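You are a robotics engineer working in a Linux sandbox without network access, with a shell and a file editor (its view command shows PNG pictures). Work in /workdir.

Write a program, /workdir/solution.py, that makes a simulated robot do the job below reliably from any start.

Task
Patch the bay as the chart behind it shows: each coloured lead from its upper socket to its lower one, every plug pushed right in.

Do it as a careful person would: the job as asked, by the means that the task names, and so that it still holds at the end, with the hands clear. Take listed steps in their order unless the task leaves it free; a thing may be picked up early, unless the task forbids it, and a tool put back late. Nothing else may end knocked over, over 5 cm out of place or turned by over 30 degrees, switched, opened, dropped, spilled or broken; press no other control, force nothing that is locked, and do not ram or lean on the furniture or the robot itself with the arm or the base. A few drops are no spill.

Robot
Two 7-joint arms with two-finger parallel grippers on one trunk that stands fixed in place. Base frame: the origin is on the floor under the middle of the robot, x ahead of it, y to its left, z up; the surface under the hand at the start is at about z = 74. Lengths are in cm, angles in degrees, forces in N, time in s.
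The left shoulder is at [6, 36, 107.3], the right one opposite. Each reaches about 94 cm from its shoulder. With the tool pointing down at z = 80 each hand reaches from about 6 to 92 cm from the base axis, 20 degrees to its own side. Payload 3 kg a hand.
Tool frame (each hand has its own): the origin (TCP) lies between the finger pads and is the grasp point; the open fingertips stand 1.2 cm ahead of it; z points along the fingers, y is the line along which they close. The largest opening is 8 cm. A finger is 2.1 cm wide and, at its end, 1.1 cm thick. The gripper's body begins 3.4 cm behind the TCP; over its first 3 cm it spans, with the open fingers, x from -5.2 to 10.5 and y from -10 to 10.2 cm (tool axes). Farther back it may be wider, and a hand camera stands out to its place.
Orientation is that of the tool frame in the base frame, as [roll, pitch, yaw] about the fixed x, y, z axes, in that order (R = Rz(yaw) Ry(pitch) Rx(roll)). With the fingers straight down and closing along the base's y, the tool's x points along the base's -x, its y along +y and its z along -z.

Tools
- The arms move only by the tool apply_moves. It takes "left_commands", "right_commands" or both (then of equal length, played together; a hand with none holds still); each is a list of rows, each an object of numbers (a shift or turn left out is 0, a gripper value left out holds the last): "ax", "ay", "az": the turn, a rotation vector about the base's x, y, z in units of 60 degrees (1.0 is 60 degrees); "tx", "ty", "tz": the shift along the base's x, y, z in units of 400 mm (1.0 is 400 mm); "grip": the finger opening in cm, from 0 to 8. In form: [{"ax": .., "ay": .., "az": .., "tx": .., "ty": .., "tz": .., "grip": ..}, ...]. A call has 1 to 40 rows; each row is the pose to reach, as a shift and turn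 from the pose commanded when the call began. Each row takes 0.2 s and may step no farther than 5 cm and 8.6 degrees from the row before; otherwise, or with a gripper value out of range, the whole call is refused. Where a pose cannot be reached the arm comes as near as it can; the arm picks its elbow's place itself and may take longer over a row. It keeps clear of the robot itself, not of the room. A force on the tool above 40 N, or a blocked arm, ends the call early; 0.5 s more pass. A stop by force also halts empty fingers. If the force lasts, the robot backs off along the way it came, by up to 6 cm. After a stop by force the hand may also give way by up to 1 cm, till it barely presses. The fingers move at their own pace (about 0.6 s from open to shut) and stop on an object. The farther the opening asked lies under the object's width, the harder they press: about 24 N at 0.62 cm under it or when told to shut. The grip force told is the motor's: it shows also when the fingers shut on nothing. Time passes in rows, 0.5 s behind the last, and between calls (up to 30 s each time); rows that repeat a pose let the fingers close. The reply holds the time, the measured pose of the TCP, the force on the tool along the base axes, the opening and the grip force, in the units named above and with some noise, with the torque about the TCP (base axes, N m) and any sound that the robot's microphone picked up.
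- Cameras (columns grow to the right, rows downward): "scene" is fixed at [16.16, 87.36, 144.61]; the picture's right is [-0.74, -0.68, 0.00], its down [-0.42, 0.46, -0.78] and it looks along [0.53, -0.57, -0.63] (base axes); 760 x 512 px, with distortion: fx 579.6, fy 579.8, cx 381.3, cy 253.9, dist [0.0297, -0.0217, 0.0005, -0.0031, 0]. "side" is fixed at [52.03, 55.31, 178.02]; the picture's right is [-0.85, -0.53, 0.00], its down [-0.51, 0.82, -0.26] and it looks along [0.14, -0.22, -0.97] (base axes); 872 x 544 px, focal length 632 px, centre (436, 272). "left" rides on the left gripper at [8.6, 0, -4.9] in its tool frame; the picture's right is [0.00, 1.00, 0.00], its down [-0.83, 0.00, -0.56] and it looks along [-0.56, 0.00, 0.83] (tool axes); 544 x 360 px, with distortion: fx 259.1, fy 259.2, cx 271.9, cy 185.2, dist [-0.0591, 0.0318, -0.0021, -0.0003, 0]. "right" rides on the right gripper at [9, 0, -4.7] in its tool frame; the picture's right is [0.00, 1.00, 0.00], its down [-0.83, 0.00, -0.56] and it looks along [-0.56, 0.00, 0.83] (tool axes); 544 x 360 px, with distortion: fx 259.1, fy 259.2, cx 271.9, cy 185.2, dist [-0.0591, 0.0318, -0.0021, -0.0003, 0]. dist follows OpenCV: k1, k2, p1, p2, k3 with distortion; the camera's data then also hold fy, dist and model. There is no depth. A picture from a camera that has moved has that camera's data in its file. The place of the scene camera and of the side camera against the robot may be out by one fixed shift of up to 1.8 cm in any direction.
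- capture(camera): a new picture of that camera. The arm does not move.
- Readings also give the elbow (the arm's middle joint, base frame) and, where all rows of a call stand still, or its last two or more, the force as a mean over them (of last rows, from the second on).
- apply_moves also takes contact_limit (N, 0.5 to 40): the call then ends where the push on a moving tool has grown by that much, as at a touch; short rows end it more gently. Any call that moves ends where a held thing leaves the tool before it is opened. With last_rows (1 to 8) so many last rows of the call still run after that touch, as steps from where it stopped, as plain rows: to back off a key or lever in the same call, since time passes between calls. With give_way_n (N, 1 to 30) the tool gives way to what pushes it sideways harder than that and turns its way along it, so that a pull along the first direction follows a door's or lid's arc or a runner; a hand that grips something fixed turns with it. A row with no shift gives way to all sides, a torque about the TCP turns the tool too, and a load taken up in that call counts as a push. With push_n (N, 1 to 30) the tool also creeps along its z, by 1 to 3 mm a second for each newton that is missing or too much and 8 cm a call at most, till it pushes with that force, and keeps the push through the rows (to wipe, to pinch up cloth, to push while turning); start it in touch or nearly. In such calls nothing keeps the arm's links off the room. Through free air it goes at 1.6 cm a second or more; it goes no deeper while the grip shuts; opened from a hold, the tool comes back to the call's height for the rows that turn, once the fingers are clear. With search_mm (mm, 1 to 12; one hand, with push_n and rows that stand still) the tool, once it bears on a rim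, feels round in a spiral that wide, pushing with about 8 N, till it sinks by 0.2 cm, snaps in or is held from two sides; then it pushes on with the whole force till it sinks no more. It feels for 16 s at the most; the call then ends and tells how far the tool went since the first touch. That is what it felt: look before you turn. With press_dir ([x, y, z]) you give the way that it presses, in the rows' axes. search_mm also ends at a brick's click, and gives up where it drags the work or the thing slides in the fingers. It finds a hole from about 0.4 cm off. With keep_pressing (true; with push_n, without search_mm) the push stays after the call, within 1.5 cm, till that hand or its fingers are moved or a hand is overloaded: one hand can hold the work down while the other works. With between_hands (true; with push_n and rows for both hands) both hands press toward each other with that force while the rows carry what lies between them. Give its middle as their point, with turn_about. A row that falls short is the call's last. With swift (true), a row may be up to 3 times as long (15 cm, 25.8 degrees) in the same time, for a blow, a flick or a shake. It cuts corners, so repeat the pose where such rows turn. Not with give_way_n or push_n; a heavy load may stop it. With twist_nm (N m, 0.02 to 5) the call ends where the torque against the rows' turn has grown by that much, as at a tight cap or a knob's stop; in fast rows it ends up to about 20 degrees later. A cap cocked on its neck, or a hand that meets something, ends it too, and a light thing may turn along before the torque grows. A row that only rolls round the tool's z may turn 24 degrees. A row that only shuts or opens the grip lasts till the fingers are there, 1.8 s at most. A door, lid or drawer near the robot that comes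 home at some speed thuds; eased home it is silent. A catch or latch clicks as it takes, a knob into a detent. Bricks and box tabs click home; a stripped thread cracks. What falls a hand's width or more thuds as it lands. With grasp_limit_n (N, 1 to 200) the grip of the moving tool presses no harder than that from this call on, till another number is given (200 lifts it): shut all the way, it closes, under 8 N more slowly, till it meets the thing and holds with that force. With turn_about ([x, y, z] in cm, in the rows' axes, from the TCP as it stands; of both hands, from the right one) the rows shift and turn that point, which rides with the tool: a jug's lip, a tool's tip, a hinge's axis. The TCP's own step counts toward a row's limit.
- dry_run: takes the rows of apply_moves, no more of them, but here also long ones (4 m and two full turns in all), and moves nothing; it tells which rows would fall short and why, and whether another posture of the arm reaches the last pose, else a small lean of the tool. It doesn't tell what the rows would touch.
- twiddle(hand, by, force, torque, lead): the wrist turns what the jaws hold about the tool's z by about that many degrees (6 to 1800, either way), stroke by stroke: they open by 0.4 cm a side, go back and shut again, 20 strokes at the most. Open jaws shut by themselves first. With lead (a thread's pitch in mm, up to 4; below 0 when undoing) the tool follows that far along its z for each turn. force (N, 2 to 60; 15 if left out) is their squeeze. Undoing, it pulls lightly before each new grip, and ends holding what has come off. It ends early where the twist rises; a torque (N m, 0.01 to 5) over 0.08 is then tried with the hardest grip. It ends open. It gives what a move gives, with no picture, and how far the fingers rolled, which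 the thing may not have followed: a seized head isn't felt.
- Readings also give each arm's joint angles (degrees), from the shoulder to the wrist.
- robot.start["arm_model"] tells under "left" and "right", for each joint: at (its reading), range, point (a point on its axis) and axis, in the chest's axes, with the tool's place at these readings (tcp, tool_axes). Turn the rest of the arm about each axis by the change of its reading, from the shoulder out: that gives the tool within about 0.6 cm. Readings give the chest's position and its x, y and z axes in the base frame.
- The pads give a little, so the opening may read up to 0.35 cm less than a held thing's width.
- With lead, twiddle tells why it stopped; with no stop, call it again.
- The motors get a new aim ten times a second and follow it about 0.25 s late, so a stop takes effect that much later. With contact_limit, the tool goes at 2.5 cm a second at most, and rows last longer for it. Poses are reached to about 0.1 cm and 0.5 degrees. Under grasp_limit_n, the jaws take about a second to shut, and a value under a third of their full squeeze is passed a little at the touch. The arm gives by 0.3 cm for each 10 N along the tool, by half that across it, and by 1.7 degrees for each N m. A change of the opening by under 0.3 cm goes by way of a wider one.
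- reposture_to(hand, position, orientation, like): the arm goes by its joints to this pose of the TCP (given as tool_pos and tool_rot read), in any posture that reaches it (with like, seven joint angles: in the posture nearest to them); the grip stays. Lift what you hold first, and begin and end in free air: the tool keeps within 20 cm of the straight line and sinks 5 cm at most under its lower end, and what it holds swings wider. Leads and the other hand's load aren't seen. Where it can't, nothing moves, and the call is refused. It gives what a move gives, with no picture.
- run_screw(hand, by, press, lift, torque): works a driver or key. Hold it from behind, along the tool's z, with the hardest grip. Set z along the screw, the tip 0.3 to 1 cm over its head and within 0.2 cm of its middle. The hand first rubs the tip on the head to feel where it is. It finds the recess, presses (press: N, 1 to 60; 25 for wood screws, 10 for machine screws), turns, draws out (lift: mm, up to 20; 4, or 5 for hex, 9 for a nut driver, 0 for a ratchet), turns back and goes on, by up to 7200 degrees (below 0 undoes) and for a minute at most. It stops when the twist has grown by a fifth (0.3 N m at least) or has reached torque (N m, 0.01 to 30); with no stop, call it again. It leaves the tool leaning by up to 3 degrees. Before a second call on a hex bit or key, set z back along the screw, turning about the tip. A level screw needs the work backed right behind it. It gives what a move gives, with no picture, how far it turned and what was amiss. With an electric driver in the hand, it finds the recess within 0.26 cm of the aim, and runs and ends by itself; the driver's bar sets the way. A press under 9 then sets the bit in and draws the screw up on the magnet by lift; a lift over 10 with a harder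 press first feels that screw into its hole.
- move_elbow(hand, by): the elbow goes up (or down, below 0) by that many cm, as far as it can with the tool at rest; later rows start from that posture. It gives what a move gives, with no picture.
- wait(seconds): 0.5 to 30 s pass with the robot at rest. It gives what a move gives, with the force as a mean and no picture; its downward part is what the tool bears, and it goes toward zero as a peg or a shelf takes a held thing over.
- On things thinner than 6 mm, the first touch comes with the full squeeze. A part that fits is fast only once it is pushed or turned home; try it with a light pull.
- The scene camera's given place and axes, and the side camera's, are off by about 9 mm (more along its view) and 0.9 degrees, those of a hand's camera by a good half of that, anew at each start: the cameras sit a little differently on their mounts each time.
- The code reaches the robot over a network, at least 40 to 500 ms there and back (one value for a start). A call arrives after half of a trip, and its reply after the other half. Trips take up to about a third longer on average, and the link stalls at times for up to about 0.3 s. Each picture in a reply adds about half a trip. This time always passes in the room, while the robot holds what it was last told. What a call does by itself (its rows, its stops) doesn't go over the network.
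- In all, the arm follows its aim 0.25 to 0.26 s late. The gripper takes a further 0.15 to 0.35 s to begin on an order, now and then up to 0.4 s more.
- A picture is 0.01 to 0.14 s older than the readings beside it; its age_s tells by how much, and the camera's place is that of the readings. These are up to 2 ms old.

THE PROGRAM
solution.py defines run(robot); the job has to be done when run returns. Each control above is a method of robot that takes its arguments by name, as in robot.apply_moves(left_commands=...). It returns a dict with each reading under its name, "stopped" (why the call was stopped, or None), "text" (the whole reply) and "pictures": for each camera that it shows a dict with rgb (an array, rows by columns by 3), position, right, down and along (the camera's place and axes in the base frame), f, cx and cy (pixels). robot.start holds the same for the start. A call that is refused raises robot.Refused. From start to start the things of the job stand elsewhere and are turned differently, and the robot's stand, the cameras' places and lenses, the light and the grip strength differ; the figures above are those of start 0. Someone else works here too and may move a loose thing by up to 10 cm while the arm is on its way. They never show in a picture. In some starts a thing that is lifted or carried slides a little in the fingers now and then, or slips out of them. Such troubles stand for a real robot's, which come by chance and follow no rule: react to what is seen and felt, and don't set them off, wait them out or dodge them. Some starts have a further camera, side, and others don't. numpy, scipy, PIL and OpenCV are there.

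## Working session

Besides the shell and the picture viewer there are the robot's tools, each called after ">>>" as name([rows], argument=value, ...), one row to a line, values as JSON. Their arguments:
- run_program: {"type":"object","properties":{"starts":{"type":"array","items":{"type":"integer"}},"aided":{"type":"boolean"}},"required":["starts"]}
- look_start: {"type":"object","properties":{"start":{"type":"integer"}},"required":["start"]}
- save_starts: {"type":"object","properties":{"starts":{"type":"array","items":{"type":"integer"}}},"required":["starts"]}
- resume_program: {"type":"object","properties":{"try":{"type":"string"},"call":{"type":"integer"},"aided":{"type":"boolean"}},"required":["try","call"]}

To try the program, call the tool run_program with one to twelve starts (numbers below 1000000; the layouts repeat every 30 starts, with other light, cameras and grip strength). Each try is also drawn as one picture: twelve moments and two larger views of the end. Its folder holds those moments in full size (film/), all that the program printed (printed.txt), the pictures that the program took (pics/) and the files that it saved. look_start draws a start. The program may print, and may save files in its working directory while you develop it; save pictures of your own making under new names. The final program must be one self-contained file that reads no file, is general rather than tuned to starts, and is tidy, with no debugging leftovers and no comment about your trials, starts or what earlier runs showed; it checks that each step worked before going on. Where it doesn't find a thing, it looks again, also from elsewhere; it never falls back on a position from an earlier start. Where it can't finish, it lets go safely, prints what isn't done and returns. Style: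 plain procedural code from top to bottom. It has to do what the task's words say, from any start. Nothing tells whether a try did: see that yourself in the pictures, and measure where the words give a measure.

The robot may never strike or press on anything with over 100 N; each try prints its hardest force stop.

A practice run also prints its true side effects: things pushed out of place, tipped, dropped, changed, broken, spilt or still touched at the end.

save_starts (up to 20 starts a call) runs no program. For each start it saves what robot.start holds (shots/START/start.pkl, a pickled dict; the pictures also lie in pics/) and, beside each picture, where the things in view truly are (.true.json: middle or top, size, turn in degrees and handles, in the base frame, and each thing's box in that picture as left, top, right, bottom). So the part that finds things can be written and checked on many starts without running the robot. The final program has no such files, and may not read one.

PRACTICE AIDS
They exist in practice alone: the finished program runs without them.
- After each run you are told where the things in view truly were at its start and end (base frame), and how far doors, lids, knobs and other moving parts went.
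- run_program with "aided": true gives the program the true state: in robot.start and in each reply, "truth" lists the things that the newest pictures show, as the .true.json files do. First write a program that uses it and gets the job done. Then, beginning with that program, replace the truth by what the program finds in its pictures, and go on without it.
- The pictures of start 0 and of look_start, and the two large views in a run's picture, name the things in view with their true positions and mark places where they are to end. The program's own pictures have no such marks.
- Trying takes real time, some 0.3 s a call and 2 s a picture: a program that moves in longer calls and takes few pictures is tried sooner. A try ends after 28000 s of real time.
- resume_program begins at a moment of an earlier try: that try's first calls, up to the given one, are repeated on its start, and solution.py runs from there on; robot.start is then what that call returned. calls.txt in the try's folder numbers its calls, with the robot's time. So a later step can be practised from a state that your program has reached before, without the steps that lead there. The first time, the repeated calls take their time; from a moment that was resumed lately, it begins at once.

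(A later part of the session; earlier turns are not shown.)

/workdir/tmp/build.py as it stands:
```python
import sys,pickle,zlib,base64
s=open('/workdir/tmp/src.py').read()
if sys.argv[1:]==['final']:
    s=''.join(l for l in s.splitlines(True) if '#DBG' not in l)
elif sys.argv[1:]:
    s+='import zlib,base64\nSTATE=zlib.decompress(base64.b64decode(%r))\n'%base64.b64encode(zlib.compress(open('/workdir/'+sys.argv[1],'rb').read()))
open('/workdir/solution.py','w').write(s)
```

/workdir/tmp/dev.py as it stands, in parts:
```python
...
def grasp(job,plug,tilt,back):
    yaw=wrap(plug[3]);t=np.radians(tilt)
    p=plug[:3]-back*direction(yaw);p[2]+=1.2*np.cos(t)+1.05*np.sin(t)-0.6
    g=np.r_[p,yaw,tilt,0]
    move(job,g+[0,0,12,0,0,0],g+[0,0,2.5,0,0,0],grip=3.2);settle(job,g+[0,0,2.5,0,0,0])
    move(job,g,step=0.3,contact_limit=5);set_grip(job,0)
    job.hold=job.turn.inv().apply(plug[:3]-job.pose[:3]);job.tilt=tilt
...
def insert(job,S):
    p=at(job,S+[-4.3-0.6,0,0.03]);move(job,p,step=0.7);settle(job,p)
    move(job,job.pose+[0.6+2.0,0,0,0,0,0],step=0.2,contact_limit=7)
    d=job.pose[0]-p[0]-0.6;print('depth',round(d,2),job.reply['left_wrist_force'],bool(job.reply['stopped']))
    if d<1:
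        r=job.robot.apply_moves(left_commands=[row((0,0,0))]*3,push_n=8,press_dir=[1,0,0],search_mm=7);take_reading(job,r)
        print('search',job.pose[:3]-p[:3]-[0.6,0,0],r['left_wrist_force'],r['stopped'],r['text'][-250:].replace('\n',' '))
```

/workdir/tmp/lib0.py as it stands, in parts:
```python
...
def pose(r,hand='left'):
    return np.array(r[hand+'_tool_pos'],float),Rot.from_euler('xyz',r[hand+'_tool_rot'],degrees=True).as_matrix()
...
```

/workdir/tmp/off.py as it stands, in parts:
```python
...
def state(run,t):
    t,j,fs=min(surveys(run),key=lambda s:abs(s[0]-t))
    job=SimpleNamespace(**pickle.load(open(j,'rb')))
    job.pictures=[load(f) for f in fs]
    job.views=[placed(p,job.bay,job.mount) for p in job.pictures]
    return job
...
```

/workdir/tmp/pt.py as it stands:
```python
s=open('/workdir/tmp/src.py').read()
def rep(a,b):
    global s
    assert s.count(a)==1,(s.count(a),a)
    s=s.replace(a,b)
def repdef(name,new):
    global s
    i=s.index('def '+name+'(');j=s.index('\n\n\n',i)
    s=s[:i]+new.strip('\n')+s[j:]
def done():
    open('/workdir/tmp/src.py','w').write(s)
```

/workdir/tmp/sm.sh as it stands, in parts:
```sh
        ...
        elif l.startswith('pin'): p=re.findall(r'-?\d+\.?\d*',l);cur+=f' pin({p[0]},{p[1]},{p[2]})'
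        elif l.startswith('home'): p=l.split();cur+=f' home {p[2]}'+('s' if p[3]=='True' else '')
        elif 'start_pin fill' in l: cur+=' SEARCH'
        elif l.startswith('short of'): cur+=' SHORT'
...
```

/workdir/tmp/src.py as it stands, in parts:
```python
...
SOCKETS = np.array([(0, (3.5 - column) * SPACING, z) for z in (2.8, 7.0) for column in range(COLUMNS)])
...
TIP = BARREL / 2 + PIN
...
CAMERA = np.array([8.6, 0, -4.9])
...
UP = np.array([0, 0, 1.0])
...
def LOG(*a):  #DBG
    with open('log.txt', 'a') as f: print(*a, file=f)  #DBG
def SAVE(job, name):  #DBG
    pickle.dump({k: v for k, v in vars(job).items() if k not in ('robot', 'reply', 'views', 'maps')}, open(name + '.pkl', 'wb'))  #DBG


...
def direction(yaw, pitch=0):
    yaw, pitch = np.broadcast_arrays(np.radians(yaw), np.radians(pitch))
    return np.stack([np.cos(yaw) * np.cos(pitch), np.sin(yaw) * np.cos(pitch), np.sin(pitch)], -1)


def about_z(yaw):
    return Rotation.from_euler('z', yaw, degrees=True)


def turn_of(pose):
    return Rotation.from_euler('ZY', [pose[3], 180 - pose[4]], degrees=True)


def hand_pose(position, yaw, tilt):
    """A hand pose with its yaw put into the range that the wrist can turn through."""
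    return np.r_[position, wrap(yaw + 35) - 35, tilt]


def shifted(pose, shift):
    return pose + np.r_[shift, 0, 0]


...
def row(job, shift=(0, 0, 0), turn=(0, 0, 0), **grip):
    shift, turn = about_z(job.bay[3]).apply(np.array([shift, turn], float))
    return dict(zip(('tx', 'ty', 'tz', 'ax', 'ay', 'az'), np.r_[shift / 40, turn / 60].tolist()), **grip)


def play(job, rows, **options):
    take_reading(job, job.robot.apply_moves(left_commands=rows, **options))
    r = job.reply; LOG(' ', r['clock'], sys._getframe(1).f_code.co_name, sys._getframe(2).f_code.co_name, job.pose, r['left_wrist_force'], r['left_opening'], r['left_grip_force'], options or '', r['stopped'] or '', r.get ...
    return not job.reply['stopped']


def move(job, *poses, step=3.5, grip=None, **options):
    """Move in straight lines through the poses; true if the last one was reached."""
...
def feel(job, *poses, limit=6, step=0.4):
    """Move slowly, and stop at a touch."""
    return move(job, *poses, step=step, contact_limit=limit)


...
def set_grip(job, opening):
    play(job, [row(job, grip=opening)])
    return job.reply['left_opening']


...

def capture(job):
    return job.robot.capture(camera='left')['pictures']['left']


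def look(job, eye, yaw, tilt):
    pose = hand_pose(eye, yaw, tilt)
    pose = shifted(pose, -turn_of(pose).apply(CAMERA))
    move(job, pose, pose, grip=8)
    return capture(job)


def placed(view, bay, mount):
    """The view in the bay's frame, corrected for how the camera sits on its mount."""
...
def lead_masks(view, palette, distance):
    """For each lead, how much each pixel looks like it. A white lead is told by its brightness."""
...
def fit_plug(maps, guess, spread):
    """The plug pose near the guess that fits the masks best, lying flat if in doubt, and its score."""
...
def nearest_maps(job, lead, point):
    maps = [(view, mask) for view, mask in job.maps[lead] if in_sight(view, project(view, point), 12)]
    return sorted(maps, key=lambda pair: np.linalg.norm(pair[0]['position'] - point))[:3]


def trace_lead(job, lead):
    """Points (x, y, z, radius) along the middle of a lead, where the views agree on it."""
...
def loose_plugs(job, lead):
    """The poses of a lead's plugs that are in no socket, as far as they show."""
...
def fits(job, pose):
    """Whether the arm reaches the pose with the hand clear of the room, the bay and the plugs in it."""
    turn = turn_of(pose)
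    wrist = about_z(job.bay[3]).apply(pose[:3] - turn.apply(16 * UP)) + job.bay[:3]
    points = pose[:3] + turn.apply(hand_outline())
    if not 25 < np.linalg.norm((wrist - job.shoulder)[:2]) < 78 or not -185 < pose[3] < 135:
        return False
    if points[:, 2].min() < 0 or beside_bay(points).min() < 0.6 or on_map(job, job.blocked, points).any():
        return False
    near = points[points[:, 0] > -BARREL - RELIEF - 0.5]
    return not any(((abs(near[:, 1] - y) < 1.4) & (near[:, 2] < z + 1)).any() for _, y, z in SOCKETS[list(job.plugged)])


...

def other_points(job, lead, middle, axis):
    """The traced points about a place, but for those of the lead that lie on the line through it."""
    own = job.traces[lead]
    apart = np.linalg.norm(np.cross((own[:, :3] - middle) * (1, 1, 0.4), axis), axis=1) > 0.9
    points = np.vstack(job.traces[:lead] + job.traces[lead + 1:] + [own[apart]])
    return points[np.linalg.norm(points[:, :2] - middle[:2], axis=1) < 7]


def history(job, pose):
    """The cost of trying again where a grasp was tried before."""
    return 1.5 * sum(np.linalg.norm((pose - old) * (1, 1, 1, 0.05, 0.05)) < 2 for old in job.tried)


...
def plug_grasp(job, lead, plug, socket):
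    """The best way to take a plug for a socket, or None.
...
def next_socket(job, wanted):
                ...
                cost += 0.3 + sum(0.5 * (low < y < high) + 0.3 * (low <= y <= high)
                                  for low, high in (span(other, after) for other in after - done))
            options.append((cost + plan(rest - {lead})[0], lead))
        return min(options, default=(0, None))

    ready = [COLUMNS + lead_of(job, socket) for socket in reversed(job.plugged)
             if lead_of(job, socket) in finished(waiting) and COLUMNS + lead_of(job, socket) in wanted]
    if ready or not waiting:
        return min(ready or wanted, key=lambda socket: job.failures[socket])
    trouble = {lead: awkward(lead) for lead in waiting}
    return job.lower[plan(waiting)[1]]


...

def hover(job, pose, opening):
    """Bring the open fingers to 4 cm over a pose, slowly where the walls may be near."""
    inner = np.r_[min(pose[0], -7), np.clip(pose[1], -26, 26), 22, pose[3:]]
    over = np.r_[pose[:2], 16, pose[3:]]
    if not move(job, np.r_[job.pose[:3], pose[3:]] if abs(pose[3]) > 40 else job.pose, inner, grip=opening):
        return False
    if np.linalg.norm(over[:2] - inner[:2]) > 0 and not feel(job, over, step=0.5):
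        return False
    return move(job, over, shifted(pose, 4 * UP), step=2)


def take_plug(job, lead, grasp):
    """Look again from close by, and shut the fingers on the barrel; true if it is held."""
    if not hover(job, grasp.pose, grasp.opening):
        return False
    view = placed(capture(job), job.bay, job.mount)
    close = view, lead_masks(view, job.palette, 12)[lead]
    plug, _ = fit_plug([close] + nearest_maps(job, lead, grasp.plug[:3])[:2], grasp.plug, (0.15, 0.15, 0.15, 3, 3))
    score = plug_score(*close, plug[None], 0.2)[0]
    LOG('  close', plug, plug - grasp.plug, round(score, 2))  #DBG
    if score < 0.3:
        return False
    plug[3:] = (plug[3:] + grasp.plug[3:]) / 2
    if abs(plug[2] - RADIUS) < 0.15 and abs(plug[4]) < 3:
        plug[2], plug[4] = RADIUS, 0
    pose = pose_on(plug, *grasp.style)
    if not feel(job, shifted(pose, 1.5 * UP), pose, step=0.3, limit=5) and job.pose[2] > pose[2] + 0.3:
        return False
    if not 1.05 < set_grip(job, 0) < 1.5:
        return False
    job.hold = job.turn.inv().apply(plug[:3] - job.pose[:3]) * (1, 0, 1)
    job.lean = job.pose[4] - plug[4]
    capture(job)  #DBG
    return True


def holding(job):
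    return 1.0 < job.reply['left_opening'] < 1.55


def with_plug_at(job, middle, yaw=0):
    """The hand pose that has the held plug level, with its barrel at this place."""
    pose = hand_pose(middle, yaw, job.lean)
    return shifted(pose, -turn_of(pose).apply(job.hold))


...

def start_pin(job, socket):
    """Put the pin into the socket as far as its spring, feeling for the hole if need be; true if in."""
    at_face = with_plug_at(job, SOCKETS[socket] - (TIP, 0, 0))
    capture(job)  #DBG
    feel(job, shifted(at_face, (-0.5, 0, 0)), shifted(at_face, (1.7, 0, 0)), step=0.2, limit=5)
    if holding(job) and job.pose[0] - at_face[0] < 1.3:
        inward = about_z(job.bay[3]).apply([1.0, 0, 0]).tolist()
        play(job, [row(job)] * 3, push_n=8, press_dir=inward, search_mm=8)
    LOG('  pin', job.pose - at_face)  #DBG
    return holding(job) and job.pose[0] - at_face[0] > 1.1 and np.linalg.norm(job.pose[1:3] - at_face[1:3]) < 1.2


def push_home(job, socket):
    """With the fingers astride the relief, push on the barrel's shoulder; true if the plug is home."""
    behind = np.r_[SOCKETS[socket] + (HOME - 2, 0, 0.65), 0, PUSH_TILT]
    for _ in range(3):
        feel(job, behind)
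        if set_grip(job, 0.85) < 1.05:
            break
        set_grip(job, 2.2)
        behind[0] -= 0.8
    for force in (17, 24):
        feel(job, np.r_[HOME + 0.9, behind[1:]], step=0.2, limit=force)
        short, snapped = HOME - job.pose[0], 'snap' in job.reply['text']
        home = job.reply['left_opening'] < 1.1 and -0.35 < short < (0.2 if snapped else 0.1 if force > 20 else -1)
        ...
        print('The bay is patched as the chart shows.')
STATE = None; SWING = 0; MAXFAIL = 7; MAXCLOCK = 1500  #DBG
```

View /workdir/tmp/v.png

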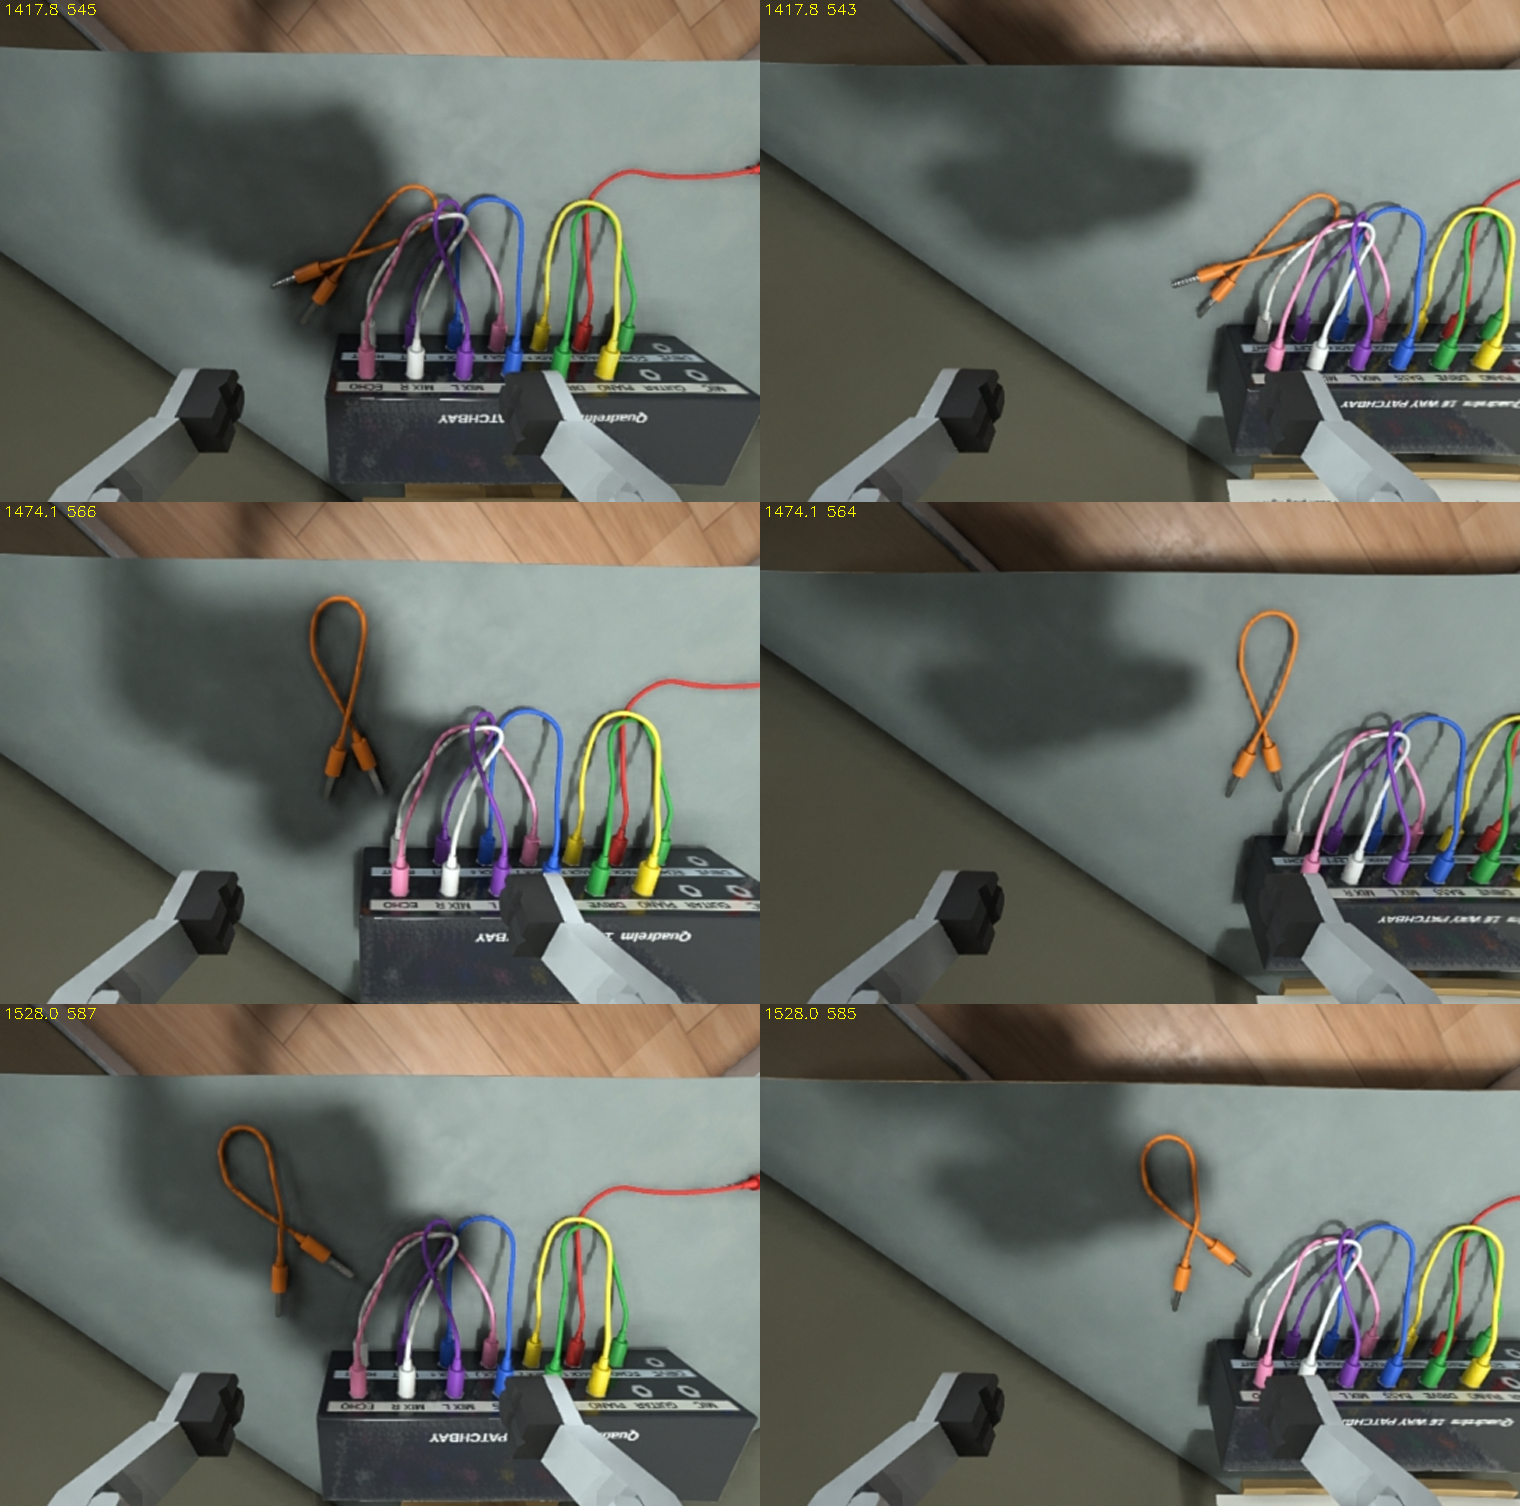

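```bash
cd /workdir/tmp; cp src.py src_v2.py; cat > p1.py <<'E'
from pt import *
rep('''def capture(job):
    return job.robot.capture(camera='left')['pictures']['left']
''','''def capture(job):
    r = job.robot.capture(camera='left'); TRUTH(job, r); return r['pictures']['left']  #DBG
    return job.robot.capture(camera='left')['pictures']['left']
''')
rep('''def SAVE(job, name):  #DBG''','''def TRUTH(job, r):  #DBG
    with open('truth.pkl', 'ab') as f: pickle.dump(dict(clock=r['clock'], who=sys._getframe(2).f_code.co_name, line=sys._getframe(2).f_lineno, truth=r.get('truth'), bay=job.bay, mount=job.mount, pose=job.pose, hold=getattr(job, 'hold', None), lean=getattr(job, 'lean', None), position=r['pictures']['left']['position']), f)  #DBG
def SAVE(job, name):  #DBG''')
rep('''    if not 25 < np.linalg.norm((wrist - job.shoulder)[:2]) < 78 or not -185 < pose[3] < 135:
        return False
''','''    ahead, left, _ = wrist - job.shoulder
    if not 25 < np.hypot(ahead, left) < 78 or not -185 < pose[3] + job.bay[3] - np.degrees(np.arctan2(left, ahead)) < 135:
        return False
''')
repdef('other_points','''
def other_points(job, lead, middle, axis):
    """The traced points and the pins about a place, but for those of the lead on the line through it."""
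    points = []
    for other, (trace, plugs) in enumerate(zip(job.traces, job.plugs)):
        pins = [np.r_[plug[:3] + out * direction(*plug[3:]), 0.3] for plug in plugs for out in np.arange(1.7, TIP, 0.5)]
        trace = np.vstack([trace] + pins)
        apart = np.linalg.norm(np.cross((trace[:, :3] - middle) * (1, 1, 0.4), axis), axis=1) > 0.9
        points.append(trace[(apart | (other != lead)) & (np.linalg.norm(trace[:, :2] - middle[:2], axis=1) < 7)])
    return np.vstack(points)
''')
rep('return 1.5 * sum(np.linalg.norm((pose - old)','return 2.5 * sum(np.linalg.norm((pose - old)')
rep('key=lambda socket: job.failures[socket])','key=lambda socket: job.failures[socket] // 3)')
repdef('hover','''
def hover(job, pose, opening):
    """Bring the open fingers to 4 cm over a pose, slowly where the walls may be near."""
    inner = np.r_[min(pose[0], -7), np.clip(pose[1], -26, 26), 22, pose[3:]]
    over = np.r_[pose[:2], 16, pose[3:]]
    turned = np.r_[-18, np.clip(pose[1], -20, 20), 24, pose[3:]]
    if not move(job, turned if abs(pose[3]) > 40 else job.pose, inner, grip=opening):
        return False
    if np.linalg.norm(over[:2] - inner[:2]) > 0 and not feel(job, over, step=0.5):
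        return False
    return move(job, over, shifted(pose, 4 * UP), step=2)
''')
rep('''    if not feel(job, shifted(pose, 1.5 * UP), pose, step=0.3, limit=5) and job.pose[2] > pose[2] + 0.3:
        return False
    if not 1.05 < set_grip(job, 0) < 1.5:
        return False
''','''    feel(job, shifted(pose, 1.5 * UP), pose, step=0.3, limit=5)
    if job.pose[2] > pose[2] + 0.2:
        set_grip(job, 1.8)
        feel(job, pose, step=0.2, limit=7)
    if job.pose[2] > pose[2] + grasp.style[3] - 0.1 or not 1.05 < set_grip(job, 0) < 1.5:
        return False
''')
repdef('start_pin','''
def start_pin(job, socket):
    """Put the pin into the socket as far as its spring; true if it is in.

    A pin that misses the hole feels for it, and one that jams askew is rocked while it is pushed.
    """
    at_face = with_plug_at(job, SOCKETS[socket] - (TIP, 0, 0))
    push = dict(push_n=8, press_dir=about_z(job.bay[3]).apply([1.0, 0, 0]).tolist())
    capture(job)  #DBG
    feel(job, shifted(at_face, (-0.5, 0, 0)), shifted(at_face, (1.7, 0, 0)), step=0.2, limit=5)
    LOG('  direct', job.pose - at_face)  #DBG
    if holding(job) and job.pose[0] - at_face[0] < 1.3:
        play(job, [row(job)] * 3, search_mm=8, **push)
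    LOG('  pin', job.pose - at_face)  #DBG
    way = 1 if job.pose[2] > at_face[2] else -1
    for tilt in (3, 3, 3, -9, -3, -3):
        if holding(job) and 0.35 < job.pose[0] - at_face[0] < 1.3:
            mouth = about_z(job.bay[3]).apply(SOCKETS[socket] + (0.4, 0, 0) - job.pose[:3])
            play(job, [row(job, turn=(0, -way * tilt * min(part, 1), 0)) for part in (0.5, 1, 1, 1)],
                 turn_about=mouth.tolist(), **push)
            LOG('  rock', job.pose - at_face)  #DBG
    capture(job)  #DBG
    return holding(job) and job.pose[0] - at_face[0] > 1.25 and np.linalg.norm(job.pose[1:3] - at_face[1:3]) < 1.6
''')
done()
E
python3 p1.py; cd ..; python3 tmp/build.py; python3 -c "import ast;ast.parse(open('solution.py').read())"; sed -i "s/elif l.startswith('home'):/elif l.startswith('rock'): p=re.findall(r'-?\\\\d+\\\\.?\\\\d*',l);cur+=f' rock({p[0]},{p[4]})'\n        elif l.startswith('home'):/; s/elif 'start_pin fill' in l: cur+=' SEARCH'/elif 'search_mm' in l: cur+=' SEARCH'/" tmp/sm.sh; grep -n "rock\|SEARCH" tmp/sm.sh
```

```text
15:        elif l.startswith('rock'): p=re.findall(r'-?\d+\.?\d*',l);cur+=f' rock({p[0]},{p[4]})'
17:        elif 'search_mm' in l: cur+=' SEARCH'
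```

```bash
cd /workdir/tmp; cat > p2.py <<'E'
from pt import *
rep('''    """Look again from close by, and shut the fingers on the barrel; true if it is held."""
    if not hover(job, grasp.pose, grasp.opening):
        return False
    view = placed(capture(job), job.bay, job.mount)
    close = view, lead_masks(view, job.palette, 12)[lead]
    plug, _ = fit_plug([close] + nearest_maps(job, lead, grasp.plug[:3])[:2], grasp.plug, (0.15, 0.15, 0.15, 3, 3))
''','''    """Look again from close by, and shut the fingers on the barrel; true if it is held."""
    maps = nearest_maps(job, lead, grasp.plug[:3])[:2]
    across = (grasp.plug[3] + 180) % 180 - 90
    eye = grasp.plug[:3] - 19 * direction(across, -56)
    if abs(across) < 50 and fits(job, camera_at(eye, across, 0)):
        view = placed(look(job, eye, across, 0), job.bay, job.mount)
        maps.append((view, lead_masks(view, job.palette, 19)[lead]))
    if not hover(job, grasp.pose, grasp.opening):
        return False
    view = placed(capture(job), job.bay, job.mount)
    close = view, lead_masks(view, job.palette, 12)[lead]
    plug, _ = fit_plug([close] + maps, grasp.plug, (0.15, 0.15, 0.15, 3, 4))
''')
rep('''def look(job, eye, yaw, tilt):
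    pose = hand_pose(eye, yaw, tilt)
    pose = shifted(pose, -turn_of(pose).apply(CAMERA))
    move(job, pose, pose, grip=8)
''','''def camera_at(eye, yaw, tilt):
    pose = hand_pose(eye, yaw, tilt)
    return shifted(pose, -turn_of(pose).apply(CAMERA))


def look(job, eye, yaw, tilt):
    pose = camera_at(eye, yaw, tilt)
    move(job, pose, pose, grip=8)
''')
rep("    plug[3:] = (plug[3:] + grasp.plug[3:]) / 2\n","")
done()
E
python3 p2.py; cd ..; python3 tmp/build.py; cat > /tmp/t.py <<'E'
import sys;sys.path.insert(0,'/workdir/tmp')
from off import *
job=state('015_start26',567)
masks=[lead_masks(v,job.palette,33) for v in job.views]
job.maps=[list(zip(job.views,m)) for m in zip(*masks)]
job.traces=[trace_lead(job,l) for l in range(8)]
job.plugs=[loose_plugs(job,l) for l in range(8)]
for l in range(8):
  for p in job.plugs[l]:
    g=plug_grasp(job,l,p,8+l)
    across=(p[3]+180)%180-90
    eye=p[:3]-19*direction(across,-56)
    print(l,p,g and (round(g.cost,2),g.opening,g.style),across,camera_at(eye,across,0),fits(job,camera_at(eye,across,0)))
E
python3 /tmp/t.py
```

```text
2 [-20.1   15.61   0.82 108.36  -0.16] (0.2, 2.3, (8, 0, 0.5, 0.55)) 18.36117613659252 [-22.02  14.98  11.67  18.36   0.  ] True
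3 [ -19.45   -5.77    0.97 -110.9    -0.08] (0.2, 2.3, (8, 0, 0.5, 0.55)) -20.90009415276461 [-21.34  -5.04  11.82 -20.9    0.  ] True
4 [-16.06  30.39   0.75 -29.1    0.07] (0.0, 3, (8, 0, 0.5, 0.55)) 60.89710354401933 [-17.04  28.62  11.6   60.9    0.  ] True
4 [-14.    34.14   0.78 -29.18   0.51] (0.18, 3, (17, 0, 0.5, 0.55)) 60.81892677460752 [-14.99  32.37  11.63  60.82   0.  ] True
5 [-13.02 -31.     0.69   8.86   0.04] (0.0, 3, (8, 0, 0.5, 0.55)) -81.13569963525114 [-13.33 -29.    11.54 -81.14   0.  ] True
5 [-12.23 -35.23   0.68   9.5    0.36] (0.0, 3, (8, 0, 0.5, 0.55)) -80.50211806015864 [-12.56 -33.23  11.53 -80.5    0.  ] True
6 [-7.47 -6.52  0.7   0.61 -0.45] (0.0, 3, (8, 0, 0.5, 0.55)) -89.39285690774443 [ -7.49  -4.5   11.55 -89.39   0.  ] False
7 [-16.77  12.55   0.87  95.36   5.36] (10.54, 3, (8, 22, 0.5, 0.3)) 5.355622990259633 [-18.79  12.36  11.73   5.36   0.  ] True
```

```bash
cd /workdir; sed -i 's/MAXCLOCK = 1500/MAXCLOCK = 1800/' tmp/src.py; python3 tmp/build.py
```

```text
(no output)
```

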